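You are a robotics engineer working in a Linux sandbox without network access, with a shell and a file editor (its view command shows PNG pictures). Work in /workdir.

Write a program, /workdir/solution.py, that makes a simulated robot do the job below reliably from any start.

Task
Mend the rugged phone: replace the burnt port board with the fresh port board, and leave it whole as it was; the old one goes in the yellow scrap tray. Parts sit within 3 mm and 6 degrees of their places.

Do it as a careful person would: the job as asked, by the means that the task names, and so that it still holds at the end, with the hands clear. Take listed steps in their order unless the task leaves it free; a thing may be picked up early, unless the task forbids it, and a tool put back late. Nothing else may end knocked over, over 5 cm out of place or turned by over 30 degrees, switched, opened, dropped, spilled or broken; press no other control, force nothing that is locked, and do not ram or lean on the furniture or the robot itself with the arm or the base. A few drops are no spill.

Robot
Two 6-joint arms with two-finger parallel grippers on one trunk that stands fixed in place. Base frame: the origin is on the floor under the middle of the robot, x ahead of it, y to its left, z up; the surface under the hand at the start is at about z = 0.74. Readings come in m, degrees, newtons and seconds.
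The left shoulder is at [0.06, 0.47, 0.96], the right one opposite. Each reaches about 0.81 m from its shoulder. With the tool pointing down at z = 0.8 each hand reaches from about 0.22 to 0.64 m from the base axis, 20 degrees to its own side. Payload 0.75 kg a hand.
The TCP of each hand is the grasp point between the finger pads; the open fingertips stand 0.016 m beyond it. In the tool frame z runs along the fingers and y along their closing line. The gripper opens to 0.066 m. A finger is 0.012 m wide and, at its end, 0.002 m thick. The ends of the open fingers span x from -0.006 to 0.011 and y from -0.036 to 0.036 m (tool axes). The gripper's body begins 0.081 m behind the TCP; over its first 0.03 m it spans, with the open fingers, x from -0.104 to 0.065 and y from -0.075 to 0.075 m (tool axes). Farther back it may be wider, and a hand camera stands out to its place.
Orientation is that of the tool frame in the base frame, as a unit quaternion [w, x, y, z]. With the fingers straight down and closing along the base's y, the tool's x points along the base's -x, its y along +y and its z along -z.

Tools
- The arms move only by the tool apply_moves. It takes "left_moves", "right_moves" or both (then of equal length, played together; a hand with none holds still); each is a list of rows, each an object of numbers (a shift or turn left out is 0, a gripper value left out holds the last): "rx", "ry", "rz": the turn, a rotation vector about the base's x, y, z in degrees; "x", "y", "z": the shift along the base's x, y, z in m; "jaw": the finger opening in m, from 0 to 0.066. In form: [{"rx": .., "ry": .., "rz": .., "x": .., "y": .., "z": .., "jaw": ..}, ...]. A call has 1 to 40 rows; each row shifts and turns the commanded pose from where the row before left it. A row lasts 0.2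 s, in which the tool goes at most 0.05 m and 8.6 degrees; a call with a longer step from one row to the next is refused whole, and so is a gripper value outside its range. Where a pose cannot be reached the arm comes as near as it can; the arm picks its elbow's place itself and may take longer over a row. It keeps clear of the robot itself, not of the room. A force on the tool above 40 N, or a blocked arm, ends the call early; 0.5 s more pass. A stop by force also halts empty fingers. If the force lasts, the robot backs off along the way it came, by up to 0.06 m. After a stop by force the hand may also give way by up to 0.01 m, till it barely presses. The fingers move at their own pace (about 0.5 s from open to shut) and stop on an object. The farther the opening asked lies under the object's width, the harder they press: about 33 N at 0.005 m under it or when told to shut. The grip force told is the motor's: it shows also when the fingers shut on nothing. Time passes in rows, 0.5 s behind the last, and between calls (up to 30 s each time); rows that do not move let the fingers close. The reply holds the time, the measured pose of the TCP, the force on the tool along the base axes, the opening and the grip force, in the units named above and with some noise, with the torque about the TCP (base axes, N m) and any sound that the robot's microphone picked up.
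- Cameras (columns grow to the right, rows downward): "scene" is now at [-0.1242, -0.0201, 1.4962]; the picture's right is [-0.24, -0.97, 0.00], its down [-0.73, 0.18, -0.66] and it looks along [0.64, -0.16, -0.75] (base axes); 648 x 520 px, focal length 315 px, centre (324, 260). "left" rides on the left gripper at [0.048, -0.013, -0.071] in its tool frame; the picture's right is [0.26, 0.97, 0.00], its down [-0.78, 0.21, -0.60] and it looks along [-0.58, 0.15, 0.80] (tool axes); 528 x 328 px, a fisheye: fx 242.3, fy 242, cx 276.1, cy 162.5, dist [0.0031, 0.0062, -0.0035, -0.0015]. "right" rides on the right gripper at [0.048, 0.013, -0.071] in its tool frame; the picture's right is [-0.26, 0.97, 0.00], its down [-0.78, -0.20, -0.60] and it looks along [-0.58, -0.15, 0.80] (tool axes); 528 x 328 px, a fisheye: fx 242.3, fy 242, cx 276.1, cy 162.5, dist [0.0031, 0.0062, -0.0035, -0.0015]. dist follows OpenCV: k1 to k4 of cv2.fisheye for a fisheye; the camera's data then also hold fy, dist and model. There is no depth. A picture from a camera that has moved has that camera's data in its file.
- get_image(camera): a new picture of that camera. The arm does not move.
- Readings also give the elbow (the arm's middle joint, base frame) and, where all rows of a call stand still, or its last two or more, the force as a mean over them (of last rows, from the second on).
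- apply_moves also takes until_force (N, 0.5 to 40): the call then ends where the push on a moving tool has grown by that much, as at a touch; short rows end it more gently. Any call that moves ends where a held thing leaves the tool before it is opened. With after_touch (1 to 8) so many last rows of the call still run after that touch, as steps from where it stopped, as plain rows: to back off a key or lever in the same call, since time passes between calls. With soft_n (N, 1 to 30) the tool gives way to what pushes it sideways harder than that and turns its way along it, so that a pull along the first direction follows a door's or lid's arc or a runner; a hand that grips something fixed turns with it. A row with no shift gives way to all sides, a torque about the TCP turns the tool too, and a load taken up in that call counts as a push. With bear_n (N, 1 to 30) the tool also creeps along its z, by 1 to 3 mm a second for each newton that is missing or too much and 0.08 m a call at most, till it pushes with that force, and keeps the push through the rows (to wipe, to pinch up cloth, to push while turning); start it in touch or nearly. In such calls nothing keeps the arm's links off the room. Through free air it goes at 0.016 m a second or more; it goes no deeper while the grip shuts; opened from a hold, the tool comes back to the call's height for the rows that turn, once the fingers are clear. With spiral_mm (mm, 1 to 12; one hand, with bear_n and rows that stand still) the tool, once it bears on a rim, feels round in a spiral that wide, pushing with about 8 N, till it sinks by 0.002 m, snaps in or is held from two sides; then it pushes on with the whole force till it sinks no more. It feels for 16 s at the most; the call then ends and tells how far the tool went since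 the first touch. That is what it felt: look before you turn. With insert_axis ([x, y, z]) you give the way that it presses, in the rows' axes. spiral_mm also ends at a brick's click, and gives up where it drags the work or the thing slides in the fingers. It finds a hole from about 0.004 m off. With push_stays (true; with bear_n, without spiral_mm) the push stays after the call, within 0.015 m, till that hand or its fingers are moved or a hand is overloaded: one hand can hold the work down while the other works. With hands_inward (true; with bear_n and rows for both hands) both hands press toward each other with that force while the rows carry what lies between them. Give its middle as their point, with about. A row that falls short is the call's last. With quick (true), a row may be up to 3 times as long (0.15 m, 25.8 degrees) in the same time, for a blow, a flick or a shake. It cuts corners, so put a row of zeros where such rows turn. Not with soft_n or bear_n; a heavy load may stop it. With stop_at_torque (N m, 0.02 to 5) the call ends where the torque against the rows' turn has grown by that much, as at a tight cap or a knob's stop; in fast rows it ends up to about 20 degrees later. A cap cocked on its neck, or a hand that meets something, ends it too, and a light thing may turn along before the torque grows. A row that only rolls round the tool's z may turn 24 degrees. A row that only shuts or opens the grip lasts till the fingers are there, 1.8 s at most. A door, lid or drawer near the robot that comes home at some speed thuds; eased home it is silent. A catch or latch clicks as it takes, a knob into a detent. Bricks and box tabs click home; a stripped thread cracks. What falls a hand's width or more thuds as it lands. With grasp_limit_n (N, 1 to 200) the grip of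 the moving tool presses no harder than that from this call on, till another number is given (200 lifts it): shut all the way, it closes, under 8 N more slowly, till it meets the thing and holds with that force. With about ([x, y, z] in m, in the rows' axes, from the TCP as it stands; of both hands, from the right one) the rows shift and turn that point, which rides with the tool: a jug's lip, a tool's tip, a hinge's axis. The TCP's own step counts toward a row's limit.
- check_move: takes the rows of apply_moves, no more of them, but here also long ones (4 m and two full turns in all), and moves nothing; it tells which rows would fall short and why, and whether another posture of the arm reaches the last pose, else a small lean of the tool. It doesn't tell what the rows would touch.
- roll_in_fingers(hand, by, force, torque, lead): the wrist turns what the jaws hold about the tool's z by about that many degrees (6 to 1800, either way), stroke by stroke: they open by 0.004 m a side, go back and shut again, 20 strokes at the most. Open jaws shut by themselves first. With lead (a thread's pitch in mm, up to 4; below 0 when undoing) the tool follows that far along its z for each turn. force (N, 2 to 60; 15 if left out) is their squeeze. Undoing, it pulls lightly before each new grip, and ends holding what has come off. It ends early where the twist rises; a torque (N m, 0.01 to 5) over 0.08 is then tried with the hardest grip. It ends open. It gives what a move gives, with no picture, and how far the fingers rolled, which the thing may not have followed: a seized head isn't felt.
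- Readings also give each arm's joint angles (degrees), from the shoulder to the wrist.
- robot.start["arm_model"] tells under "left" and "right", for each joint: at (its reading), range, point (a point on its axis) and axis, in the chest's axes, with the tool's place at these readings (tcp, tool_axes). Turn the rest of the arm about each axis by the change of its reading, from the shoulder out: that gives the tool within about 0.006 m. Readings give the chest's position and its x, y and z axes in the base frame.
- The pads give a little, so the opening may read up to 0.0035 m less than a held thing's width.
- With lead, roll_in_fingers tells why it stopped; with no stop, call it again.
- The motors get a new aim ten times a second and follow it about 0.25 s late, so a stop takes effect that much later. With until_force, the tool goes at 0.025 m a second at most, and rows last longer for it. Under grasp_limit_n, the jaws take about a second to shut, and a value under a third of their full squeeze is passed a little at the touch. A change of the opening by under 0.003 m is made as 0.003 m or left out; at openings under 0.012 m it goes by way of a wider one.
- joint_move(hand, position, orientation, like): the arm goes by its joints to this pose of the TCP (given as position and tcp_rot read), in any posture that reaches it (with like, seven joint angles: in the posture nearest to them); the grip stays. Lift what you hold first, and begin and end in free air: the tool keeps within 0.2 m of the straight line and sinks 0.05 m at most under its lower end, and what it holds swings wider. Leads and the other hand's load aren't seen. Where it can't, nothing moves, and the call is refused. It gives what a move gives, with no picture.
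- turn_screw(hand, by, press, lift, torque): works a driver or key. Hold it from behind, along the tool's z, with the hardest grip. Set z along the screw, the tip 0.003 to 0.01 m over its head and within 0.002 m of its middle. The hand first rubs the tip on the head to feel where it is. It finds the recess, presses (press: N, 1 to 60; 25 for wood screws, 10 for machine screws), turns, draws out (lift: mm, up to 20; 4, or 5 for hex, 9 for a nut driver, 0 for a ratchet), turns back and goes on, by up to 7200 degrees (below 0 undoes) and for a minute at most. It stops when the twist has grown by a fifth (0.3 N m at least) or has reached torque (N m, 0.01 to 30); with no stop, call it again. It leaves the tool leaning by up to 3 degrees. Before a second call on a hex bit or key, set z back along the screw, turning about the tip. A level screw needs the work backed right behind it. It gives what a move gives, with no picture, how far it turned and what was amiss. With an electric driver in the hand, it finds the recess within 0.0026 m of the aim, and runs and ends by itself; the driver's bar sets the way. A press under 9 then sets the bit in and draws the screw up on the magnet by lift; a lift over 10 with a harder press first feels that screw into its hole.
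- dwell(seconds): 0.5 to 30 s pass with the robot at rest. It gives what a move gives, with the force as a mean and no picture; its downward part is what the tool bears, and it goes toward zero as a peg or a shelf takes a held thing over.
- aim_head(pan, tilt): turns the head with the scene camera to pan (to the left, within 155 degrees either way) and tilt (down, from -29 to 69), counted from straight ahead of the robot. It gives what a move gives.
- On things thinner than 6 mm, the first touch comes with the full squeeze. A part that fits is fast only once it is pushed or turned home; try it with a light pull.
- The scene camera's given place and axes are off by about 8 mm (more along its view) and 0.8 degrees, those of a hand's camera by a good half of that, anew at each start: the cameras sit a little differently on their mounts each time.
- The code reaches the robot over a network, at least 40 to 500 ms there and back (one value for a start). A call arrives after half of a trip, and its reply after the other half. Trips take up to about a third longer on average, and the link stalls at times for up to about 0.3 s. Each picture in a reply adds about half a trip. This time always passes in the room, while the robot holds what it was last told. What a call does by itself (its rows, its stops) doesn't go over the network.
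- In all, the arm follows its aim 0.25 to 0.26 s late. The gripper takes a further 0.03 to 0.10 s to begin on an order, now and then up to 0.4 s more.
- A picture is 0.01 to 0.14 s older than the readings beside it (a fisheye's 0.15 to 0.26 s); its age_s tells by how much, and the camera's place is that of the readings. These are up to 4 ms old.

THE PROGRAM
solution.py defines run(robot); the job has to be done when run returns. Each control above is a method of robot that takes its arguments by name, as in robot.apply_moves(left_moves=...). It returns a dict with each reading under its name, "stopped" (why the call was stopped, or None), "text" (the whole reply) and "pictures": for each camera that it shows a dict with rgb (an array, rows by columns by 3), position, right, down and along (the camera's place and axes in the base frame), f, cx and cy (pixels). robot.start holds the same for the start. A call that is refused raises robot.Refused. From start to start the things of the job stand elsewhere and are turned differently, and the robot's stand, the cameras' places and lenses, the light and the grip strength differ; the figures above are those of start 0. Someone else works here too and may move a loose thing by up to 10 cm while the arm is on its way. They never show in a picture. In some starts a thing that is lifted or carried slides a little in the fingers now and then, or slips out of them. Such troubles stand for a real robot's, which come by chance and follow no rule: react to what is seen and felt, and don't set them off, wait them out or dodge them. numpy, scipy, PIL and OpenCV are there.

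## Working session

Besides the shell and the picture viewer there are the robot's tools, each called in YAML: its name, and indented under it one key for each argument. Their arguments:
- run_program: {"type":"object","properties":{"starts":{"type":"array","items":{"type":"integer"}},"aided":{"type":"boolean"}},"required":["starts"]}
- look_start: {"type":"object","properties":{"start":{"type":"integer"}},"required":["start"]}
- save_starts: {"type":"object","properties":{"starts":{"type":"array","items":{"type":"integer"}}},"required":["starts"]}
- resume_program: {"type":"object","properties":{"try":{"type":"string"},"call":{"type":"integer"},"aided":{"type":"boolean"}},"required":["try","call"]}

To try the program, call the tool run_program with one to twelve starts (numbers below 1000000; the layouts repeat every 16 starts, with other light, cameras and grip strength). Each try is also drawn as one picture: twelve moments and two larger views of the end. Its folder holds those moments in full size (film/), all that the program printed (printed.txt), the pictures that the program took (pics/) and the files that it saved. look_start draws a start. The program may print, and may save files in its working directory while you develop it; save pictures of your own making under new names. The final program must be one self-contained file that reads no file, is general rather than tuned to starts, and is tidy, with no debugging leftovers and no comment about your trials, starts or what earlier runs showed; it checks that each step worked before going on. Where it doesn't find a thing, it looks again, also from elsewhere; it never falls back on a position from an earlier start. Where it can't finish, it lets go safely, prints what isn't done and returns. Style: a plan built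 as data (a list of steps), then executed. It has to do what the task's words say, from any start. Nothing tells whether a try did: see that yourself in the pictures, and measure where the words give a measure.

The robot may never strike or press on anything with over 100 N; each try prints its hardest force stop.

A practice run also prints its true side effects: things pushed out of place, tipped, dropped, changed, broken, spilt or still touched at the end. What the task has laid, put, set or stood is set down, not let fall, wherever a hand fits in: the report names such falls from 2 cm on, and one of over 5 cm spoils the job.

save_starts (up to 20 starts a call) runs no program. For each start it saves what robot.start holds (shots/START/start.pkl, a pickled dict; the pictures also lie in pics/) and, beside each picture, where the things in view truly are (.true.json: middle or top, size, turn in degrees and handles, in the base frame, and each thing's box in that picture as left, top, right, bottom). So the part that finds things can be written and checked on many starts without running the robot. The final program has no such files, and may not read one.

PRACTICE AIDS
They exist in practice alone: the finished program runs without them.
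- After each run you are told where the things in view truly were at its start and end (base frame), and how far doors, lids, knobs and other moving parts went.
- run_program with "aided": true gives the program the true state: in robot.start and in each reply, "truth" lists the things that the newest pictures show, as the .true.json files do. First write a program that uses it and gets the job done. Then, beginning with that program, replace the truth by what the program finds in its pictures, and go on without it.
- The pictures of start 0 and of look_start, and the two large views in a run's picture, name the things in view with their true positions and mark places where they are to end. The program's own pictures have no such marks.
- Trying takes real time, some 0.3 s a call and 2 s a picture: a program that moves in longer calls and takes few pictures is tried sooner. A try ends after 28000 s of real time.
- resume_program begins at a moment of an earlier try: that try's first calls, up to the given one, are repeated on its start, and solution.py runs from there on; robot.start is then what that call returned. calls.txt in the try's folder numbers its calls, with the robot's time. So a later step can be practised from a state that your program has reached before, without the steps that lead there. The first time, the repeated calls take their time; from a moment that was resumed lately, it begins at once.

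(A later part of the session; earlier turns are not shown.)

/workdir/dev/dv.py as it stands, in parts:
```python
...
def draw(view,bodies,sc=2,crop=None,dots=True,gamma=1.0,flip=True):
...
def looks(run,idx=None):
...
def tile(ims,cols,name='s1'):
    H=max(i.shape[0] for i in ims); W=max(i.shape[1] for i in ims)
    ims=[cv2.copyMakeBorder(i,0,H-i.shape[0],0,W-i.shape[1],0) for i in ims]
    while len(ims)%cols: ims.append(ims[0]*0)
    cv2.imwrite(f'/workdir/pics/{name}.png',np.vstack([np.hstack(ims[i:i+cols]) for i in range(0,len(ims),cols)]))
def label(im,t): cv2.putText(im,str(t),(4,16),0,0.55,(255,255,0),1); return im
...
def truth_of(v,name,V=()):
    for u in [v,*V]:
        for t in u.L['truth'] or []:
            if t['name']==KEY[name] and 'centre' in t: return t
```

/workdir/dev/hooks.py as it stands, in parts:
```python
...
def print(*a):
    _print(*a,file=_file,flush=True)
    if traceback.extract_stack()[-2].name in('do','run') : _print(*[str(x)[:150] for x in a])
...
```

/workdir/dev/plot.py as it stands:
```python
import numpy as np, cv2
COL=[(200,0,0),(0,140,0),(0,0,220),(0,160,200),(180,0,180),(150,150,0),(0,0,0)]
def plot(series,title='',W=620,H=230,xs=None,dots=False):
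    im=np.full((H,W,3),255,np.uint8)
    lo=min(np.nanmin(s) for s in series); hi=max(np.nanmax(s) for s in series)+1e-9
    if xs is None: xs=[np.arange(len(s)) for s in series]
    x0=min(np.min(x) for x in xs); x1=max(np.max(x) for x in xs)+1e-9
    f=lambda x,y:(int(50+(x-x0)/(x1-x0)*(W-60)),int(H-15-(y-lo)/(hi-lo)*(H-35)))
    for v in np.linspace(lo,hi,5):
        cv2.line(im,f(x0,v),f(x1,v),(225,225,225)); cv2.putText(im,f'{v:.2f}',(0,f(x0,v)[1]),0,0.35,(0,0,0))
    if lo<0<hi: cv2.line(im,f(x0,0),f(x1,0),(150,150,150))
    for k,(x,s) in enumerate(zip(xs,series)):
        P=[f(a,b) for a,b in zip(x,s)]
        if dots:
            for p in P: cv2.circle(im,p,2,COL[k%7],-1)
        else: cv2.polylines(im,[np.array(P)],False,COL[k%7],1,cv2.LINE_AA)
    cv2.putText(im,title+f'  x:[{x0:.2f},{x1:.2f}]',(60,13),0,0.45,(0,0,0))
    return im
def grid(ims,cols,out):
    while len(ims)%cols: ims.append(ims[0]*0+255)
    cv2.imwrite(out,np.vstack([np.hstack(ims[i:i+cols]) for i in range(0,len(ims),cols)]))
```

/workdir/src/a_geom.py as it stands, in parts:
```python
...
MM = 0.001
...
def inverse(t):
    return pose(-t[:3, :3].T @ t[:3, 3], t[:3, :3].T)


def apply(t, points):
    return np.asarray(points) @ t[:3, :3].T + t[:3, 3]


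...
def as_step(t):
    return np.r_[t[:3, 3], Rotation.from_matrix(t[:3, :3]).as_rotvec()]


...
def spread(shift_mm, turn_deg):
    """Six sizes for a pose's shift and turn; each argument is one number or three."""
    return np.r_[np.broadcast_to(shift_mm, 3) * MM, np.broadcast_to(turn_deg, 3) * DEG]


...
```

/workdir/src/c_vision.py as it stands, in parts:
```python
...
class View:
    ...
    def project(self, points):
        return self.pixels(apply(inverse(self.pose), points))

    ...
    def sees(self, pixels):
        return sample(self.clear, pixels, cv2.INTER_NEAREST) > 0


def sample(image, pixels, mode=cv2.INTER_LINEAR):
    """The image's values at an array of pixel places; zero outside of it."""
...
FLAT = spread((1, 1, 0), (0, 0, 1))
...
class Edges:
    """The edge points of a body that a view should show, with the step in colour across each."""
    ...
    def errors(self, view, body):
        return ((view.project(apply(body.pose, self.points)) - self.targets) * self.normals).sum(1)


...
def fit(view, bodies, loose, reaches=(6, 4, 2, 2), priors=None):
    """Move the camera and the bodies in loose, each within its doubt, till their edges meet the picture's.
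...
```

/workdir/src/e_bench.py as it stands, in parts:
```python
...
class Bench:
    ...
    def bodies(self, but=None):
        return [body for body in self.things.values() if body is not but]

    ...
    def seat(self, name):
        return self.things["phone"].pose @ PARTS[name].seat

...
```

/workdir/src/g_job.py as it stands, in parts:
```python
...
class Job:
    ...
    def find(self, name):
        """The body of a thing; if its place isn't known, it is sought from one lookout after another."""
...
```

run_program:
  starts: [16,17,18,19,20,22]
  aided: true

```text
start 16: the program ran to its end; ended at 355 s after 277 calls; force stops 0; side effects: none; picture: runs/031_start16/film.png
truly, at the start (base frame, m): fresh port board middle [0.36, -0.071, 0.756], turned -150.0 degrees; orange back cover middle [0.5, -0.116, 0.768], turned 180.0 degrees; yellow scrap tray top [0.35, -0.205, 0.744], turned -180.0 degrees; yellow scrap tray middle [0.35, -0.205, 0.752], turned -180.0 degrees; rugged phone middle [0.5, -0.135, 0.759], turned 180.0 degrees; leaflet middle [0.529, -0.468, 0.873], turned 174.0 degrees; board rest middle [0.36, -0.071, 0.746], turned -150.0 degrees
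truly, at the end (base frame, m): fresh port board middle [0.5, -0.073, 0.761], turned 180.0 degrees; orange back cover middle [0.5, -0.116, 0.768], turned 180.0 degrees; burnt port board middle [0.35, -0.204, 0.748], turned 180.0 degrees; yellow scrap tray top [0.35, -0.205, 0.744], turned -180.0 degrees; rugged phone middle [0.5, -0.135, 0.759], turned 180.0 degrees; board rest middle [0.36, -0.071, 0.746], turned -150.0 degrees; yellow scrap tray middle [0.35, -0.205, 0.752], turned -180.0 degrees; leaflet middle [0.529, -0.468, 0.873], turned 174.0 degrees; yellow plug middle [0.822, -0.133, 0.745], turned -180.0 degrees; yellow lead middle [0.85, -0.042, 0.743]; yellow plug middle [0.878, -0.133, 0.745], turned 180.0 degrees
The phone is mended, and the burnt board lies in the tray.

start 17: the program ran to its end; ended at 345 s after 264 calls; force stops 0; side effects: none; picture: runs/031_start17/film.png
truly, at the start (base frame, m): fresh port board middle [0.348, -0.057, 0.756], turned 169.0 degrees; orange back cover middle [0.5, -0.116, 0.768], turned 180.0 degrees; yellow scrap tray top [0.37, -0.181, 0.744], turned 174.0 degrees; leaflet middle [0.505, -0.464, 0.873], turned -175.0 degrees; board rest middle [0.348, -0.057, 0.746], turned 169.0 degrees; yellow scrap tray middle [0.37, -0.181, 0.752], turned 174.0 degrees; rugged phone middle [0.5, -0.135, 0.759], turned 180.0 degrees
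truly, at the end (base frame, m): fresh port board middle [0.5, -0.073, 0.761], turned -179.0 degrees; orange back cover middle [0.5, -0.116, 0.768], turned -180.0 degrees; burnt port board middle [0.37, -0.182, 0.748], turned 173.0 degrees; yellow scrap tray top [0.37, -0.181, 0.744], turned 174.0 degrees; rugged phone middle [0.5, -0.135, 0.759], turned -180.0 degrees; yellow scrap tray middle [0.37, -0.181, 0.752], turned 174.0 degrees; board rest middle [0.348, -0.057, 0.746], turned 169.0 degrees; leaflet middle [0.505, -0.464, 0.873], turned -175.0 degrees; yellow plug middle [0.822, -0.133, 0.745], turned -180.0 degrees; yellow lead middle [0.85, -0.042, 0.743]; yellow plug middle [0.878, -0.133, 0.745], turned 180.0 degrees
The phone is mended, and the burnt board lies in the tray.

start 18: the program ran to its end; ended at 370 s after 266 calls; force stops 0; side effects: none; picture: runs/031_start18/film.png
truly, at the start (base frame, m): fresh port board middle [0.354, -0.047, 0.756], turned -153.0 degrees; orange back cover middle [0.5, -0.116, 0.768], turned 180.0 degrees; yellow scrap tray top [0.357, -0.163, 0.744], turned -176.0 degrees; board rest middle [0.354, -0.047, 0.746], turned -153.0 degrees; yellow scrap tray middle [0.357, -0.163, 0.752], turned -176.0 degrees; rugged phone middle [0.5, -0.135, 0.759], turned 180.0 degrees; leaflet middle [0.527, -0.493, 0.873], turned -174.0 degrees
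truly, at the end (base frame, m): fresh port board middle [0.501, -0.073, 0.761], turned 180.0 degrees; speaker module middle [0.484, -0.073, 0.762], turned 179.0 degrees; large battery middle [0.481, -0.286, 0.745], turned 105.0 degrees; orange back cover middle [0.61, -0.248, 0.751], turned 150.0 degrees; burnt port board middle [0.357, -0.163, 0.748], turned -177.0 degrees; yellow scrap tray top [0.357, -0.163, 0.744], turned -176.0 degrees; rugged phone middle [0.5, -0.135, 0.759], turned 180.0 degrees; board rest middle [0.354, -0.047, 0.746], turned -153.0 degrees; yellow scrap tray middle [0.357, -0.163, 0.752], turned -176.0 degrees; yellow plug middle [0.822, -0.133, 0.745], turned -180.0 degrees; yellow lead middle [0.85, -0.042, 0.743]; leaflet middle [0.527, -0.493, 0.873], turned -174.0 degrees; yellow plug middle [0.878, -0.133, 0.745], turned 180.0 degrees
put the speaker back: the speaker isn't in its seat
put the speaker back: the fingers missed the speaker
put the speaker back: the fingers missed the speaker
put the speaker back: the fingers missed the speaker
put the speaker back: the fingers missed the speaker
Not done: put the speaker back; put the battery back; press the cover home; draw the hand away.

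start 19: the program ran to its end; ended at 381 s after 266 calls; force stops 0; side effects: none; picture: runs/031_start19/film.png
truly, at the start (base frame, m): fresh port board middle [0.418, -0.067, 0.756], turned 163.0 degrees; orange back cover middle [0.55, -0.166, 0.768], turned 180.0 degrees; yellow scrap tray top [0.4, -0.255, 0.744], turned -180.0 degrees; board rest middle [0.418, -0.067, 0.746], turned 163.0 degrees; yellow scrap tray middle [0.4, -0.255, 0.752], turned -180.0 degrees; rugged phone middle [0.55, -0.185, 0.759], turned 180.0 degrees; leaflet middle [0.571, -0.526, 0.873], turned -172.0 degrees
truly, at the end (base frame, m): fresh port board middle [0.55, -0.123, 0.761], turned -180.0 degrees; orange back cover middle [0.55, -0.166, 0.768], turned -180.0 degrees; burnt port board middle [0.395, -0.254, 0.748], turned 180.0 degrees; yellow scrap tray top [0.4, -0.255, 0.744], turned 180.0 degrees; rugged phone middle [0.55, -0.185, 0.759], turned -180.0 degrees; board rest middle [0.418, -0.067, 0.746], turned 163.0 degrees; yellow scrap tray middle [0.4, -0.255, 0.752], turned 180.0 degrees; yellow plug middle [0.872, -0.183, 0.745], turned -180.0 degrees; leaflet middle [0.571, -0.526, 0.873], turned -172.0 degrees; yellow lead middle [0.9, -0.092, 0.743]; yellow plug middle [0.928, -0.183, 0.745], turned 180.0 degrees; blue plug middle [0.972, -0.179, 0.744], turned -180.0 degrees
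draw the hand away: a pose is out of reach
draw the hand away: a pose is out of reach
draw the hand away: a pose is out of reach
draw the hand away: a pose is out of reach
draw the hand away: a pose is out of reach
Not done: draw the hand away.

start 20: the program ran to its end; ended at 437 s after 266 calls; force stops 0; side effects: none; picture: runs/031_start20/film.png
truly, at the start (base frame, m): fresh port board middle [0.337, -0.024, 0.756], turned 173.0 degrees; orange back cover middle [0.5, -0.116, 0.768], turned 180.0 degrees; yellow scrap tray top [0.35, -0.205, 0.744], turned -180.0 degrees; board rest middle [0.337, -0.024, 0.746], turned 173.0 degrees; rugged phone middle [0.5, -0.135, 0.759], turned 180.0 degrees; yellow scrap tray middle [0.35, -0.205, 0.752], turned -180.0 degrees; leaflet middle [0.515, -0.484, 0.873], turned 176.0 degrees
truly, at the end (base frame, m): fresh port board middle [0.5, -0.072, 0.761], turned 180.0 degrees; speaker module middle [0.484, -0.072, 0.764], turned -180.0 degrees; large battery middle [0.596, -0.25, 0.745], turned 165.0 degrees; orange back cover middle [0.368, -0.109, 0.751], turned 90.0 degrees; burnt port board middle [0.35, -0.203, 0.748], turned 179.0 degrees; yellow scrap tray top [0.35, -0.205, 0.744], turned -180.0 degrees; rugged phone middle [0.5, -0.135, 0.759], turned 180.0 degrees; board rest middle [0.337, -0.024, 0.746], turned 172.0 degrees; yellow scrap tray middle [0.35, -0.205, 0.752], turned -180.0 degrees; yellow plug middle [0.822, -0.133, 0.745], turned -180.0 degrees; yellow lead middle [0.85, -0.042, 0.743]; leaflet middle [0.515, -0.484, 0.873], turned 176.0 degrees; yellow plug middle [0.878, -0.133, 0.745], turned 180.0 degrees
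put the speaker back: the speaker isn't in its seat
put the speaker back: the fingers missed the speaker
put the speaker back: the fingers missed the speaker
put the speaker back: the fingers missed the speaker
put the speaker back: the fingers missed the speaker
Not done: put the speaker back; put the battery back; press the cover home; draw the hand away.

start 22: the program ran to its end; ended at 493 s after 365 calls; force stops 0; side effects: none; picture: runs/031_start22/film.png
truly, at the start (base frame, m): fresh port board middle [0.357, -0.029, 0.756], turned -152.0 degrees; orange back cover middle [0.5, -0.116, 0.768], turned 180.0 degrees; yellow scrap tray top [0.35, -0.205, 0.744], turned -180.0 degrees; leaflet middle [0.492, -0.447, 0.873], turned -180.0 degrees; yellow scrap tray middle [0.35, -0.205, 0.752], turned -180.0 degrees; rugged phone middle [0.5, -0.135, 0.759], turned 180.0 degrees; board rest middle [0.357, -0.029, 0.746], turned -152.0 degrees
truly, at the end (base frame, m): fresh port board middle [0.501, -0.072, 0.761], turned -180.0 degrees; orange back cover middle [0.5, -0.115, 0.768], turned -180.0 degrees; burnt port board middle [0.35, -0.206, 0.748], turned -179.0 degrees; yellow scrap tray top [0.35, -0.205, 0.744], turned -180.0 degrees; rugged phone middle [0.5, -0.135, 0.759], turned -180.0 degrees; board rest middle [0.357, -0.029, 0.746], turned -152.0 degrees; yellow scrap tray middle [0.35, -0.205, 0.752], turned -180.0 degrees; leaflet middle [0.492, -0.447, 0.873], turned -180.0 degrees; yellow plug middle [0.822, -0.133, 0.745], turned -180.0 degrees; yellow lead middle [0.85, -0.042, 0.743]; yellow plug middle [0.878, -0.133, 0.745], turned 180.0 degrees
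put the speaker back: the speaker isn't in its seat
put the speaker back: the speaker isn't in its seat
put the speaker back: the speaker isn't in its seat
The phone is mended, and the burnt board lies in the tray.
```

```bash
cd /workdir && for s in 18 20 22; do echo "#### $s"; sed -n '/== put the speaker/,/== put the battery/p' runs/031_start$s/log.txt | cut -c1-200 | sed 's/hold:.*spea/spea/; s/ tray:.*//' | sed -n '9,34p'; done; grep -c SLID runs/031*/log.txt
```

```text
#### 18
  254 #177 L58 take tips [-85.7  49.3   8.9] dc [ 0.3 -0.1  0.2 -0.   0.   0. ] spea:0.96/68 hold:0.96/90 phon:0.85/185 cove:0.79/91 burn:0.90/90
         held [0.8 0.1 4.2] at [-86.5  49.3   4.8  -0.    0.2 -14.4] w 0.0189 [([0.414, -0.086, 0.759], 165.0, 0)]
  259 #180 L59 put_in tips [-15.5  58.4  38.9] dc [-0.2  0.  -0.2  0.2 -0.3 -0.4] spea:0.97/68 hold:0.83/242 phon:0.87/802 cove:0.95/44 batt:0.96/178
         held [0.8 0.1 4.2] at [-16.3  58.3  34.7  -0.1   0.1  -0.8] w 0.0189 [([0.484, -0.076, 0.789], 179.0, 0)]
  262 #182 L60 put_in tips [-15.3  60.7  19.3] dc [ 0.2 -0.1  0.   0.1  0.  -0. ] spea:0.76/68 hold:0.80/254 phon:0.84/716 batt:0.98/161
         held [0.8 0.1 4.2] at [-16.1  60.5  15.1  -0.1   0.1  -0.2] w 0.0189 [([0.484, -0.074, 0.769], 179.0, 0)]
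         settle H0.1,1.5,-2.5,0.2 -0.4,0.5,-0.4,0.2 -0.2,0.8,-0.6,0.3 -0.4,0.7,-0.7,0.3 -0.9,0.1,-0.8,0.3 -> [-0.1 -0.2 -0.8 -0.1  0.   0.4]
  268 #188 L61 put_in tips [-15.1  62.4  17.6] dc [-0.1  0.  -0.  -0.   0.   0. ] spea:0.79/68 hold:0.78/255 phon:0.83/686 batt:0.99/157
         held [0.8 0.1 4.2] at [-16.   62.2  13.4   0.1   0.   -0.3] w 0.0189 [([0.484, -0.073, 0.768], 179.0, 0)]
         RELEASE speaker [ 0.03  0.23  5.13  0.13  0.01 -0.33]
  272 #191 L62 check_seated tips [-13.9  64.1  46.6] dc [-0.2 -0.1 -0.1 -0.  -0.  -0.1] spea:0.60/93
         refit speaker 0.83/92 askew [-20.1  63.   13.8   2.4   4.9   0.9]
put the speaker back: the speaker isn't in its seat
  279 #196 L63 take tips [-18.3  63.   47.4] dc [-0.2 -0.1 -0.4  0.4 -0.2  0. ] spea:0.76/84
  281 #198 L64 take tips [-20.5  62.5  28. ] dc [ 0.2 -0.1  0.1  0.1  0.1  0. ] spea:0.70/93
  281 #199 L65 take tips [-20.4  62.6  28.1] dc [ 0.1  0.   0.1  0.  -0.   0. ] spea:0.75/84
  284 #201 L66 take tips [-20.2  62.4  19.8] dc [-0.2  0.2 -0.2  0.   0.   0. ] spea:0.71/84
         settle H-0.1,0.5,1.1,-0.3 -> [-1.  -0.3  0.9 -0.2  0.2 -0.3]
put the speaker back: the fingers missed the speaker
  296 #210 L67 take tips [-21.1  63.2  48. ] dc [-0.   0.  -0.1 -0.1 -0.  -0. ] spea:0.80/84
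  299 #212 L68 take tips [-20.6  61.2  29.1] dc [-0.  -0.2 -0.   0.   0.1  0. ] spea:0.73/93
         settle 0.4,1.5,-1.7,0.9 H-0.5,0.5,-2.2,0.9 -> [-0.5 -0.4  1.  -0.1  0.2  0.1]
  302 #215 L69 take tips [-19.7  63.2  26.5] dc [ 0.  -0.1  0.  -0.  -0.  -0. ] spea:0.73/84
  305 #217 L70 take tips [-21.4  62.4  21.7] dc [ 0.2  0.2  0.  -0.   0.   0.1] spea:0.76/84
         settle 1.2,0.6,-1.0,-0.4 H-0.4,-0.5,-1.2,-0.4 H0.9,-0.2,-1.2,-0.2 -> [ 0.3 -1.  -0.5 -0.2  0.   0.1]
         settle H-0.5,-1.7,-2.5,0.1 H-0.1,-0.7,-1.5,0.1 -> [-0.4 -0.7 -0.2 -0.1  0.1  0.1]
#### 20
  307 #182 L58 take tips [-85.4  98.7   6.4] dc [-0.   0.1 -0.1 -0.2  0.1  0.1] spea:0.89/65 hold:0.68/200 phon:0.81/189 cove:0.88/183
         held [0.4 0.1 4.6] at [-85.8  98.6   1.8  -0.2   0.2  -0.2] w 0.0187 [([0.413, -0.036, 0.756], 180.0, 0)]
  313 #185 L59 put_in tips [-15.8  59.8  38.8] dc [-0.7  0.2  0.5  1.1 -0.1  0.6] spea:0.97/65 hold:0.60/207 phon:0.82/706 cove:1.00/31 fres:0.93/45
         held [0.4 0.1 4.6] at [-16.2  59.8  34.2   1.1  -0.   -0.1] w 0.0187 [([0.484, -0.075, 0.788], 180.0, 1)]
  316 #187 L60 put_in tips [-15.   62.3  18.6] dc [-0.  -0.2 -0.3 -0.   0.1 -0. ] spea:0.77/65 hold:0.50/213 phon:0.75/606 cove:0.97/40 fres:0.72/60
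         held [0.4 0.1 4.6] at [-15.3  62.3  13.9   0.1  -0.   -0.1] w 0.0187 [([0.485, -0.072, 0.767], 180.0, 0)]
         RELEASE speaker [ 0.66  0.26  5.65  0.1  -0.01 -0.08]
  321 #190 L61 check_seated tips [-15.7  61.1  46.9] dc [-0.2  0.5  0.3  0.2  0.1  0.2] spea:0.46/84 fres:0.76/89
         refit speaker 0.69/84 askew [-21.6  62.9  19.2  -0.8   3.9  -0.2]
put the speaker back: the speaker isn't in its seat
  328 #195 L62 take tips [-22.2  63.7  53.9] dc [-0.7  1.1  0.9  0.2  0.   0.4] spea:0.80/84
  332 #197 L63 take tips [-20.3  64.3  35.4] dc [ 0.4 -0.5  0.1 -0.2 -0.1 -0.1] spea:0.65/84
         settle H-1.4,-0.4,-2.5,-0.3 0.5,-1.4,-0.4,-0.3 0.4,-1.3,-0.4,-0.3 -> [ 0.8 -0.9 -0.5 -0.   0.2 -0.3]
  337 #201 L64 take tips [-23.2  64.9  32.9] dc [-0.6  0.2 -0.5  0.   0.3 -0. ] spea:0.69/84
  340 #203 L65 take tips [-22.8  62.4  25.3] dc [ 0.2 -0.1  0.   0.  -0.1 -0.2] spea:0.71/84
         settle 0.7,1.7,0.9,0.1 -> [-0.   1.2  0.5  0.  -0.   0. ]
         settle H-0.9,-0.3,-1.5,0.1 -> [ 1.   0.5  0.2 -0.  -0.3  0.3]
put the speaker back: the fingers missed the speaker
  355 #213 L66 take tips [-23.1  62.7  49.7] dc [-0.4  0.1  0.1  0.1  0.1  0.3] spea:0.69/84
  358 #215 L67 take tips [-22.8  64.7  36.4] dc [ 0.3 -0.1  0.1 -0.  -0.1 -0.1] spea:0.63/84
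         settle H0.7,-0.5,-3.0,-0.3 H-0.5,1.0,-2.3,-0.0 H-0.7,0.5,2.8,-0.1 -> [ 0.1 -0.1  0.8 -0.2 -0.   0. ]
  364 #219 L68 take tips [-22.3  64.6  32.4] dc [-0.1  0.3 -0.2  0.   0.1  0. ] spea:0.63/84
  367 #221 L69 take tips [-22.3  63.6  26. ] dc [ 0.1 -0.3 -0.1 -0.1 -0.  -0.1] spea:0.68/84
         settle H0.3,0.5,-1.8,0.2 H0.5,0.6,-1.5,0.2 H-1.2,-1.3,-2.2,0.1 -> [ 0.9  0.8  1.8  0.2 -0.2 -0.1]
put the speaker back: the fingers missed the speaker
  384 #232 L70 take tips [-22.2  63.3  54.7] dc [-0.4 -0.1 -0.1  0.  -0.   0.3] spea:0.67/84
#### 22
  262 #185 L58 take tips [-87.9  72.9   3.8] dc [ 0.1  0.1 -0.   0.   0.  -0. ] spea:0.82/60 hold:0.93/315 phon:0.74/257 cove:0.63/35 batt:0.79/75 boar:1.00/78
         held [0.2 0.1 1.6] at [-88.1  73.    2.1   0.1   0.2 -60.2] w 0.0189 [([0.411, -0.062, 0.756], 120.0, 0)]
  268 #188 L59 put_in tips [-15.1  59.7  34.7] dc [ 0.1  0.5 -0.2  0.3 -0.3 -0.1] spea:0.93/60 hold:0.85/245 phon:0.88/742 cove:0.96/24 fres:0.78/45
         held [0.2 0.1 1.6] at [-15.3  59.6  33.    0.2  -0.1  -0.1] w 0.0189 [([0.484, -0.075, 0.787], 180.0, 0)]
  271 #190 L60 put_in tips [-16.3  61.2  17.1] dc [-0.   0.1 -0.3  0.   0.  -0. ] spea:0.77/60 hold:0.81/262 phon:0.85/643 batt:0.93/29 fres:0.81/53
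         held [0.2 0.1 1.6] at [-16.4  61.1  15.4   0.    0.1   0.3] w 0.0189 [([0.483, -0.074, 0.769], -180.0, 0)]
         settle H0.4,0.9,-2.8,-0.3 H-1.3,-0.8,-1.4,-0.2 -0.2,0.5,-0.4,-0.0 -> [-0.2  0.3 -0.5  0.  -0.  -0. ]
  275 #194 L61 put_in tips [-15.6  61.8  14.9] dc [-0.1 -0.1  0.1 -0.1  0.   0. ] spea:0.75/60 hold:0.80/261 phon:0.83/629 batt:1.00/27 fres:0.77/52
         held [0.2 0.1 1.6] at [-15.8  61.6  13.2  -0.1   0.    0.1] w 0.0189 [([0.484, -0.073, 0.767], -180.0, 0)]
         RELEASE speaker [ 0.17 -0.39  4.92 -0.09  0.03  0.09]
  279 #197 L62 check_seated tips [-15.2  62.   45.3] dc [-0.   0.1  0.2  0.1  0.1 -0. ] spea:0.67/86
         refit speaker 0.84/92 askew [-19.4  62.7  11.8   2.8   2.8   1.6]
put the speaker back: the speaker isn't in its seat
  285 #202 L63 take tips [-19.6  62.4  47.8] dc [-0.   0.2  0.2  0.2 -0.1  0.1] spea:0.71/92
  288 #204 L64 take tips [-19.4  61.3  25.6] dc [-0.3 -0.  -0.1 -0.   0.1  0. ] spea:0.76/92 fres:0.79/85
  288 #205 L65 take tips [-19.4  61.4  25.7] dc [-0.   0.1  0.1  0.  -0.   0. ] spea:0.71/93 fres:0.80/85
  291 #207 L66 take tips [-19.8  63.9  18.3] dc [ 0.2 -0.2 -0.1 -0.1  0.   0. ] spea:0.75/92 fres:0.77/83
         settle H0.9,-1.8,-1.2,-0.0 -> [-0.9  1.1  0.   0.  -0.1 -0.1]
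         settle H-0.7,1.2,-2.1,-0.1 H0.4,-0.5,-2.1,0.1 H0.6,0.3,-1.1,0.1 -> [ 0.5 -0.5  0.9 -0.1  0.1 -0. ]
  299 #214 L67 take tips [-19.2  62.3  14.1] dc [ 0.1 -0.1 -0.2 -0.1 -0.  -0.1] spea:0.85/65 fres:0.78/58
  302 #216 L68 take tips [-19.6  62.8  28.2] dc [-0.2  0.2  0.2  0.1 -0.   0.1] spea:0.91/65 hold:0.86/277 phon:0.86/668 batt:1.00/44
         held [-0.9 -0.   4.1] at [-18.8  62.9  24.1   0.7   1.   -0.2] w 0.0189 [([0.482, -0.072, 0.777], 180.0, 0)]
  306 #219 L69 put_in tips [-17.8  60.9  39.1] dc [ 0.1 -0.1  0.  -0.   0.1 -0.1] spea:0.95/65 hold:0.87/260 phon:0.89/746 cove:0.92/25 batt:0.81/21
         held [-0.9 -0.   4.1] at [-16.9  61.   35.   -0.2   0.1   0. ] w 0.0189 [([0.484, -0.074, 0.787], 180.0, 1)]
  309 #221 L70 put_in tips [-16.3  62.1  17. ] dc [ 0.1  0.1 -0.  -0.  -0.  -0.1] spea:0.75/65 hold:0.81/264 phon:0.83/634 batt:0.89/35 fres:0.83/53
         held [-0.9 -0.   4.1] at [-15.4  62.1  12.9  -0.2  -0.2  -0.1] w 0.0189 [([0.485, -0.073, 0.766], 180.0, 1)]
runs/031_start16/log.txt:2
runs/031_start17/log.txt:2
runs/031_start18/log.txt:1
runs/031_start19/log.txt:7
runs/031_start20/log.txt:2
runs/031_start22/log.txt:2
```

```bash
cd /workdir && cat > /tmp/a.py <<'EOF'
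exec(open('dev/dv.py').read())
ims=[]
for r,i in (('031_start18',62),('031_start20',61),('031_start22',62),('031_start18',22)):
    v=looks(r,[i])[0]; b=v.bench; print(v.tag,truth_of(v,'speaker'))
    b.things['speaker'].pose=b.seat('speaker'); m=fit(v,b.bodies(),{b.things['speaker']:FLAT}); print(m.values(), as_step(inverse(b.seat('speaker'))@b.things['speaker'].pose)/spread(1,1))
    c=v.project(b.seat('speaker')[:3,3]+(0,0,0.004)); crop=(c[0]-48,c[1]-48,c[0]+48,c[1]+48)
    ims+=[label(draw(v,b.bodies(),sc=5,crop=crop,dots=d,gamma=0.55),v.tag) for d in (0,1)]
tile(ims,4)
EOF
python3 /tmp/a.py
```

```text
031_start18 L62 check_seated {'name': 'speaker module', 'centre': [0.484, -0.073, 0.762], 'size': [0.022, 0.02, 0.008], 'yaw': 179.0, 'tilt': 0, 'foot_top_z': [0.758, 0.766]}
dict_values([Match(share=np.float64(0.6021505376344086), count=93)]) [-0.337  0.111  0.    -0.    -0.    -0.12 ]
031_start20 L61 check_seated {'name': 'speaker module', 'centre': [0.484, -0.072, 0.764], 'size': [0.022, 0.02, 0.008], 'yaw': -180.0, 'tilt': 8, 'foot_top_z': [0.758, 0.77]}
dict_values([Match(share=np.float64(0.4880952380952381), count=84)]) [-0.275  0.052  0.    -0.    -0.    -0.003]
031_start22 L62 check_seated {'name': 'speaker module', 'centre': [0.482, -0.073, 0.762], 'size': [0.022, 0.02, 0.008], 'yaw': -180.0, 'tilt': 0, 'foot_top_z': [0.758, 0.766]}
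dict_values([Match(share=np.float64(0.6744186046511628), count=86)]) [-1.269 -0.236 -0.    -0.    -0.     0.059]
031_start18 L22 take {'name': 'speaker module', 'centre': [0.483, -0.073, 0.762], 'size': [0.022, 0.02, 0.008], 'yaw': -180.0, 'tilt': 0, 'foot_top_z': [0.758, 0.766]}
dict_values([Match(share=np.float64(0.6304347826086957), count=92)]) [-0.69  -0.082  0.    -0.    -0.     0.006]
```

View /workdir/pics/s1.png

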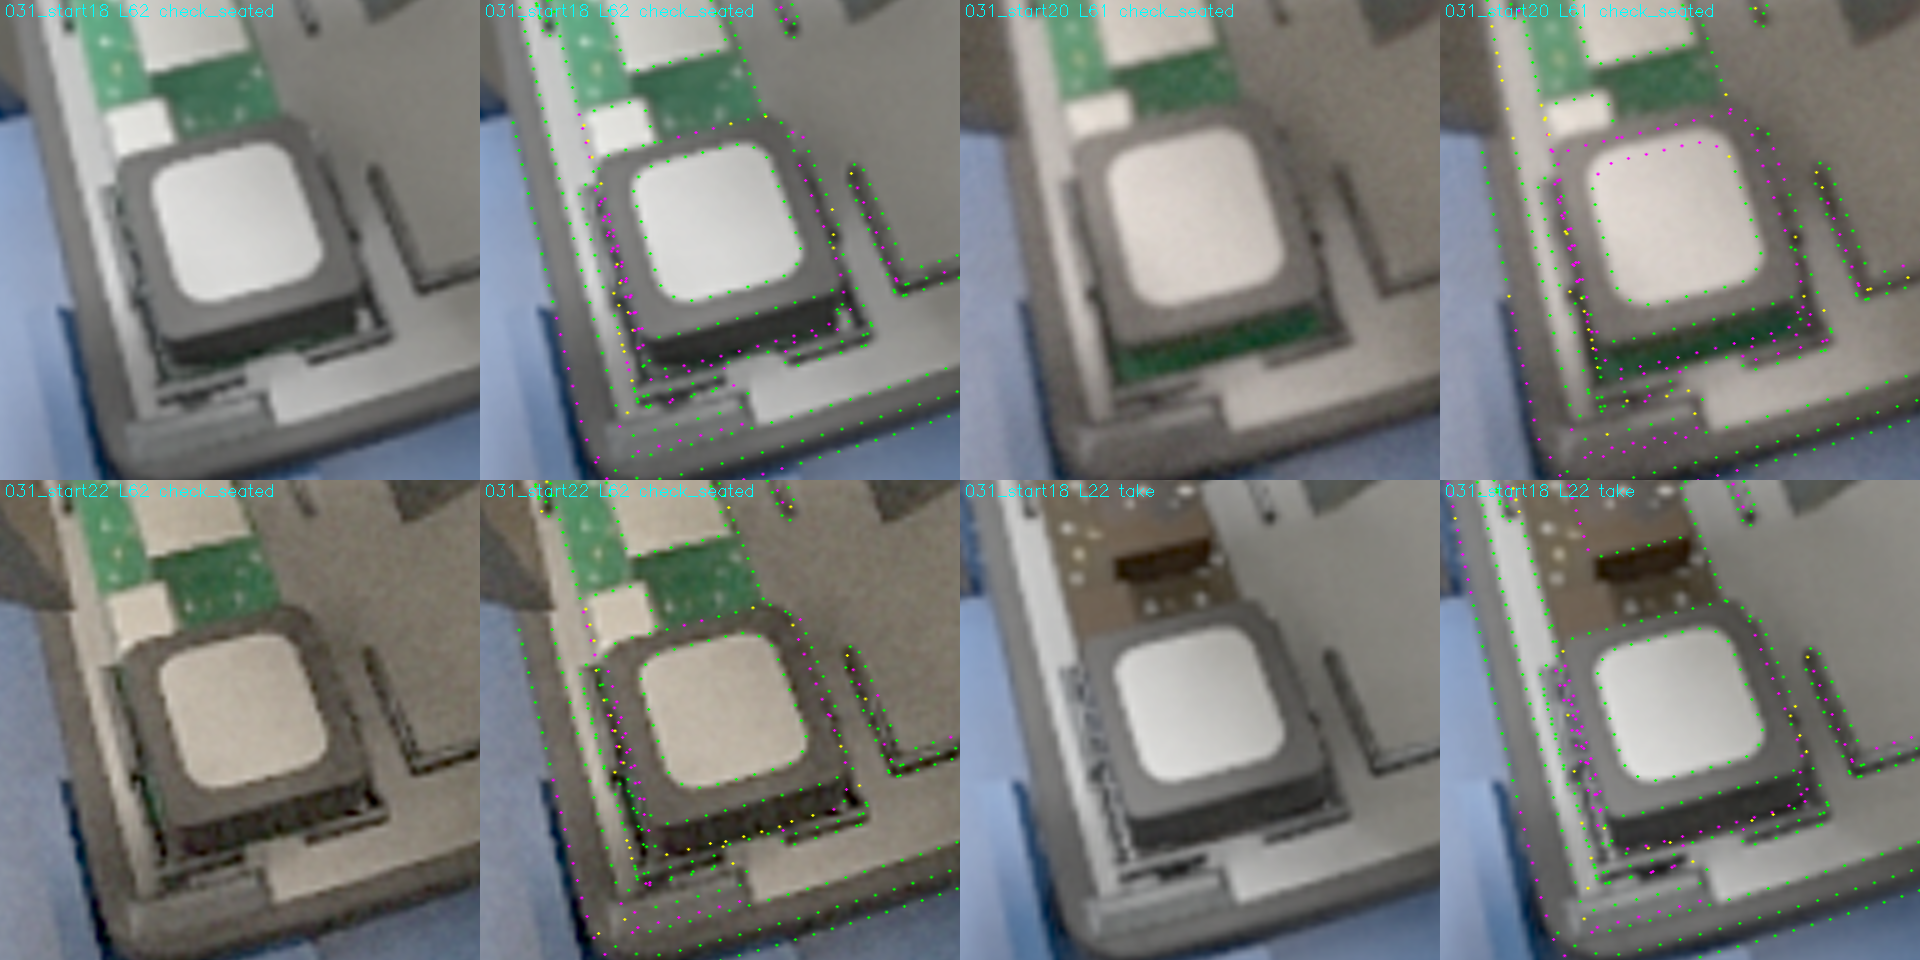

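```bash
cd /workdir && for s in 16 17 18 19 20 22; do echo "#### $s"; grep -E "^==|SLID|held" runs/031_start$s/log.txt | awk '/^==/{sec=$0;next} {if ($1=="SLID") {print sec; print prev; print $0}; prev=$0}' | cut -c1-150; done
```

```text
#### 16
== take the cover off (t=21, call 12)

         SLID [-0.2 -7.5 16.6] at [ 0.2 19.6 17.2  0.2  0.3 -1. ] w 0.023 [([0.501, -0.115, 0.779], 178.0, 0)]
== take the battery out (t=76, call 50)
         held [-0.2 -7.5 16.6] at [ 103.9 -122.1   -9.5   -0.2    0.3  -44.1] w 0.023 [([0.604, -0.256, 0.751], 136.0, 0)]
         SLID [ -0.3 -11.6  -0.5] at [-0.3 16.8 19.3 -1.8  0.1  0.4] w 0.0471 [([0.5, -0.117, 0.773], -180.0, 0)]
#### 17
== take the cover off (t=21, call 12)

         SLID [-0.2 -7.5 16.2] at [-1.4 20.  17.5 -0.   0.5 -1.3] w 0.023 [([0.499, -0.115, 0.779], 178.0, 0)]
== take the battery out (t=75, call 49)
         held [ -0.1 -12.    2.4] at [-0.2 18.  20.4  0.   0.   0. ] w 0.0472 [([0.5, -0.117, 0.776], -180.0, 0)]
         SLID [ -0.2 -11.5   2.3] at [-108.5 -162.3   35.2    0.8   -0.3   -0.3] w 0.0472 [([0.393, -0.297, 0.79], 180.0, 0)]
#### 18
== take the cover off (t=22, call 12)

         SLID [-0.1 -7.  15.8] at [-0.9 20.  19.5  0.1  0.2 -1.7] w 0.023 [([0.499, -0.115, 0.781], 178.0, 0)]
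#### 19
== take the cover off (t=22, call 12)

         SLID [-0.1 -7.6 14.9] at [-1.  19.5 19.7 -0.1  0.3 -0.7] w 0.0229 [([0.55, -0.165, 0.781], 179.0, 0)]
== take the battery out (t=74, call 45)
         held [-0.1 -7.6 14.9] at [-131.4   23.    -9.7    0.1   -0.   -89.4] w 0.0229 [([0.42, -0.162, 0.752], 90.0, 0)]
         SLID [ -0.2 -11.    2.9] at [ 1.7 17.5 18.1  0.9 -0.5 -0.1] w 0.0471 [([0.552, -0.167, 0.773], -180.0, 0)]
== take the battery out (t=74, call 45)
         SLID [ -0.2 -11.    2.9] at [ 1.7 17.5 18.1  0.9 -0.5 -0.1] w 0.0471 [([0.552, -0.167, 0.773], -180.0, 0)]
         SLID [ -0.1 -12.1   3.7] at [  32.3 -148.2   31.2   -0.5    0.1  -75.1] w 0.0471 [([0.582, -0.333, 0.786], 105.0, 0)]
== put the burnt board in the tray (t=153, call 99)
         held [0.8 0.1 6. ] at [-74.  -40.  -10.8   0.1  -0.    0.2] w 0.0189 [([0.474, -0.225, 0.744], 180.0, 0)]
         SLID [11.2 -1.7  6.1] at [ 1.2 61.  22.4 -0.1  1.6 -0.7] w 0.0108 [([0.549, -0.124, 0.778], 179.0, 0)]
== put the burnt board in the tray (t=153, call 99)
         held [11.2 -1.7  6.1] at [-149.2  -67.9   35.8   -0.2   -0.5   -1.3] w 0.0108 [([0.397, -0.253, 0.792], 179.0, 2)]
         SLID [ 8.9 -1.7  7.3] at [-149.7  -73.6   -4.2   -0.9    3.2   -0.6] w 0.0108 [([0.394, -0.259, 0.753], 180.0, 1)]
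== put the battery back (t=275, call 190)
         held [ -0.1 -13.2   3. ] at [  33.7 -143.8   -0.2    0.1    0.2  -73.9] w 0.0471 [([0.582, -0.329, 0.756], 106.0, 0)]
         SLID [  0.  -12.2   2.6] at [-0.4 21.2 36.3  1.   0.9 -0. ] w 0.0471 [([0.549, -0.163, 0.791], -180.0, 1)]
== put the battery back (t=275, call 190)
         SLID [  0.  -12.2   2.6] at [-0.4 21.2 36.3  1.   0.9 -0. ] w 0.0471 [([0.549, -0.163, 0.791], -180.0, 1)]
         SLID [ -0.  -13.2   3. ] at [-0.9 18.1  9.9 -1.  -0.5  0.2] w 0.0471 [([0.549, -0.167, 0.765], -180.0, 1)]
#### 20
== take the cover off (t=34, call 16)

         SLID [-0.1 -7.9 14.7] at [-1.6 19.7 18.5  0.1  0.4 -1.2] w 0.0229 [([0.5, -0.115, 0.78], 178.0, 0)]
== take the cover off (t=34, call 16)
         held [-0.1 -7.9 14.7] at [-131.8   25.5   -2.9   -0.2   -0.4  -90.6] w 0.0229 [([0.368, -0.11, 0.759], 89.0, 1)]
         SLID [-0.1 -7.3 14.1] at [-132.8   26.2   -9.3   -0.2   -0.5  -90.4] w 0.0229 [([0.368, -0.109, 0.752], 90.0, 1)]
#### 22
== take the cover off (t=21, call 12)

         SLID [-0.2 -7.1 14.8] at [-0.4 20.4 18.5 -0.1  0.6 -1.5] w 0.023 [([0.5, -0.115, 0.78], 178.0, 0)]
== take the battery out (t=70, call 43)
         held [-0.2 -7.1 14.8] at [  99.9 -130.4   -8.5   -0.1    0.3  -29.6] w 0.0229 [([0.599, -0.264, 0.752], 150.0, 1)]
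         SLID [ -0.1 -12.9   0.5] at [-2.2 16.6 16.4  0.5  0.4  0.1] w 0.0471 [([0.498, -0.118, 0.771], 180.0, 1)]
```

```bash
cd /workdir && cat > /tmp/a.py <<'EOF'
exec(open('dev/dv.py').read())
for r in ['031_start16','031_start17','031_start18','031_start19','031_start20','031_start22','030_start21']:
    V=looks(r,range(2,60,3)); out={}; prof=[]
    for v in V:
        B=v.bench.bodies()
        for b in B:
            if b.name in('tray',) or b.name==v.L['held']: continue
            e=Edges(v,b,B)
            if len(e.pixels)<10: continue
            e.find(v,2); er=e.errors(v,b)
            off=np.arange(-8,9)/2
            P=sample(v.rgb.astype(np.float32).mean(2),e.targets[:,None]+off[:,None]*e.normals[:,None],cv2.INTER_CUBIC)
            hi,lo=P[:,-1],P[:,0]; sg=np.sign(hi-lo)
            ok=(e.weights>0)&(abs(er)<1.5)&(abs(np.log((hi+5)/(lo+5)))>0.7)&(abs(P[:,-1]-P[:,-3])<0.08*abs(hi-lo))&(abs(P[:,0]-P[:,2])<0.08*abs(hi-lo))
            out.setdefault(b.name,[]).extend((-er*sg)[ok])
            Q=np.where(sg[:,None]>0,P,P[:,::-1])[ok]; prof.extend((Q-Q[:,:1])/(Q[:,-1:]-Q[:,:1]))
    print(r,' '.join(f'{n[:5]}:{np.mean(x):+.2f}({len(x)})' for n,x in out.items() if len(x)>15)); print('    ',np.mean(prof,0)[2:-2].round(2))
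EOF
python3 /tmp/a.py
```

```text
031_start16 holde:-0.27(709) phone:-0.05(1035) cover:-0.20(447) board:-0.02(20) fresh:-0.17(94) batte:-0.19(304) speak:-0.14(253) burnt:-0.04(176)
     [-0.   -0.   -0.01  0.01  0.09  0.25  0.48  0.72  0.89  0.97  0.99  1.    1.  ]
031_start17 holde:-0.21(524) phone:-0.07(1188) cover:-0.12(434) board:-0.04(42) batte:-0.09(257) speak:-0.07(222) burnt:-0.07(168) fresh:-0.16(84)
     [0.   0.   0.   0.01 0.07 0.23 0.5  0.76 0.93 0.99 1.   0.99 0.99]
031_start18 holde:-0.17(571) phone:-0.10(1339) cover:-0.11(547) board:+0.09(16) fresh:-0.06(86) batte:-0.12(350) speak:-0.10(262) burnt:-0.13(264)
     [0.   0.   0.   0.01 0.06 0.22 0.49 0.76 0.93 0.99 1.   1.   0.99]
031_start19 holde:-0.31(464) phone:-0.20(1232) cover:-0.02(728) batte:-0.17(311) fresh:-0.28(107) speak:-0.20(145) burnt:-0.15(112)
     [-0.    0.    0.01  0.05  0.15  0.3   0.49  0.68  0.83  0.93  0.98  1.    1.  ]
031_start20 holde:-0.28(432) cover:+0.02(553) phone:-0.11(932) batte:-0.21(251) burnt:-0.14(164) board:-0.02(90) fresh:-0.20(80) speak:-0.17(265)
     [ 0.   -0.    0.    0.04  0.13  0.29  0.49  0.68  0.84  0.94  0.98  1.    1.  ]
031_start22 holde:-0.14(625) phone:-0.03(1159) cover:-0.06(298) board:+0.05(36) batte:-0.02(233) speak:-0.04(228) burnt:+0.03(111) fresh:-0.04(79)
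     [ 0.    0.01  0.   -0.02 -0.01  0.16  0.5   0.84  1.01  1.02  1.    0.99  0.99]
030_start21 holde:-0.27(704) phone:-0.12(1064) cover:-0.34(261) batte:-0.22(236) speak:-0.26(156) burnt:-0.03(143) fresh:-0.40(88)
     [0.   0.   0.01 0.05 0.14 0.29 0.49 0.68 0.83 0.93 0.98 1.   1.  ]/tmp/a.py:14: RuntimeWarning: invalid value encountered in log
  ok=(e.weights>0)&(abs(er)<1.5)&(abs(np.log((hi+5)/(lo+5)))>0.7)&(abs(P[:,-1]-P[:,-3])<0.08*abs(hi-lo))&(abs(P[:,0]-P[:,2])<0.08*abs(hi-lo))
```

```bash
cd /workdir && grep -B1 SLID runs/031_start19/log.txt | grep -o " L[0-9]* .*" | cut -c1-130; grep -B1 SLID runs/031_start16/log.txt | grep -o " L[0-9]* .*"| cut -c1-130; cat > /tmp/a.py <<'EOF'
exec(open('dev/dv.py').read())
ims=[]
for r,i in eval(sys.argv[1]):
    u,v=looks(r,[i-1,i]); b=v.bench; name=v.L['held']; body=b.things[name]
    grip0=u.L['grip'] if u.L['held'] else inverse(u.hand)@u.bench.things[name].pose
    P=v.project(apply(body.pose,body.shape.points)); P=P[v.sees(P)]; c=(P.max(0)+P.min(0))/2; h=max((P.max(0)-P.min(0)).max()/2+10,50); crop=(max(c[0]-h,0),max(c[1]-h,0),c[0]+h,c[1]+h); sc=320/h
    ims.append(label(draw(u,u.bench.bodies(),sc=sc,crop=crop,dots=False,gamma=0.55),u.tag))
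    for g in (grip0,v.L['grip']):
        body.pose=v.hand@g
        ims.append(label(draw(v,[body],sc=sc,crop=crop,gamma=0.55),v.tag+str((as_step(inverse(g))[:3]/MM).round(1))))
tile(ims,3)
EOF
```

```text
 L7 take tips [-1.1 12.  34.6] dc [-0.   0.1 -0.  -0.  -0.   0.1] cove:0.88/170 hold:1.00/95 phon:0.95/20 tray:1.00/14 boar:1.00/1
 L17 take tips [ 1.5  6.5 20.8] dc [-0.1 -0.   0.4  0.   0.   0.1] batt:0.89/187 hold:0.98/139 phon:0.83/372 cove:0.81/224 spea:0.
 L18 lay_aside tips [  20.6 -151.2   35. ] dc [ 0.5 -1.6 -0.2 -0.  -0.8 -0.2] batt:0.90/189 hold:0.98/66 phon:0.85/436
 L37 take tips [12.5 59.3 28.2] dc [-0.1  0.   0.3  0.  -0.   0. ] burn:0.66/67 hold:0.97/151 phon:0.79/874 cove:1.00/14 batt:0.96
 L39 set_down tips [-140.4  -75.3    2.6] dc [ 0.4 -0.5 -0.2 -0.2 -0.2  0. ] burn:0.76/66 hold:0.94/177 phon:0.83/157 cove:0.92/20
 L69 put_in tips [-0.3  9.  38.7] dc [ 0.5  0.6  1.  -0.1  0.9  0.5] batt:0.84/187 hold:0.91/140 phon:0.89/259 cove:0.90/316 tray:
 L70 put_in tips [-0.9  5.  13.1] dc [-0.2  0.2 -0.3 -0.2 -0.4 -0.2] batt:0.80/187 hold:0.97/145 phon:0.81/431 cove:0.80/188 spea:
 L7 take tips [-0.  12.  33.8] dc [ 0.   0.3 -0.2 -0.   0.1  0.2] cove:0.89/172 hold:1.00/82 boar:1.00/87 fres:0.96/57
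 L17 take tips [-0.6  5.2 19.2] dc [-0.2  0.5  0.5  0.  -0.1  0. ] batt:0.86/187 hold:1.00/133 phon:0.85/356 cove:0.98/62 spea:0.6
```

```bash
cd /workdir && python3 /tmp/a.py "[('031_start19',37),('031_start19',39),('031_start16',17)]"
```

```text
(no output)
```

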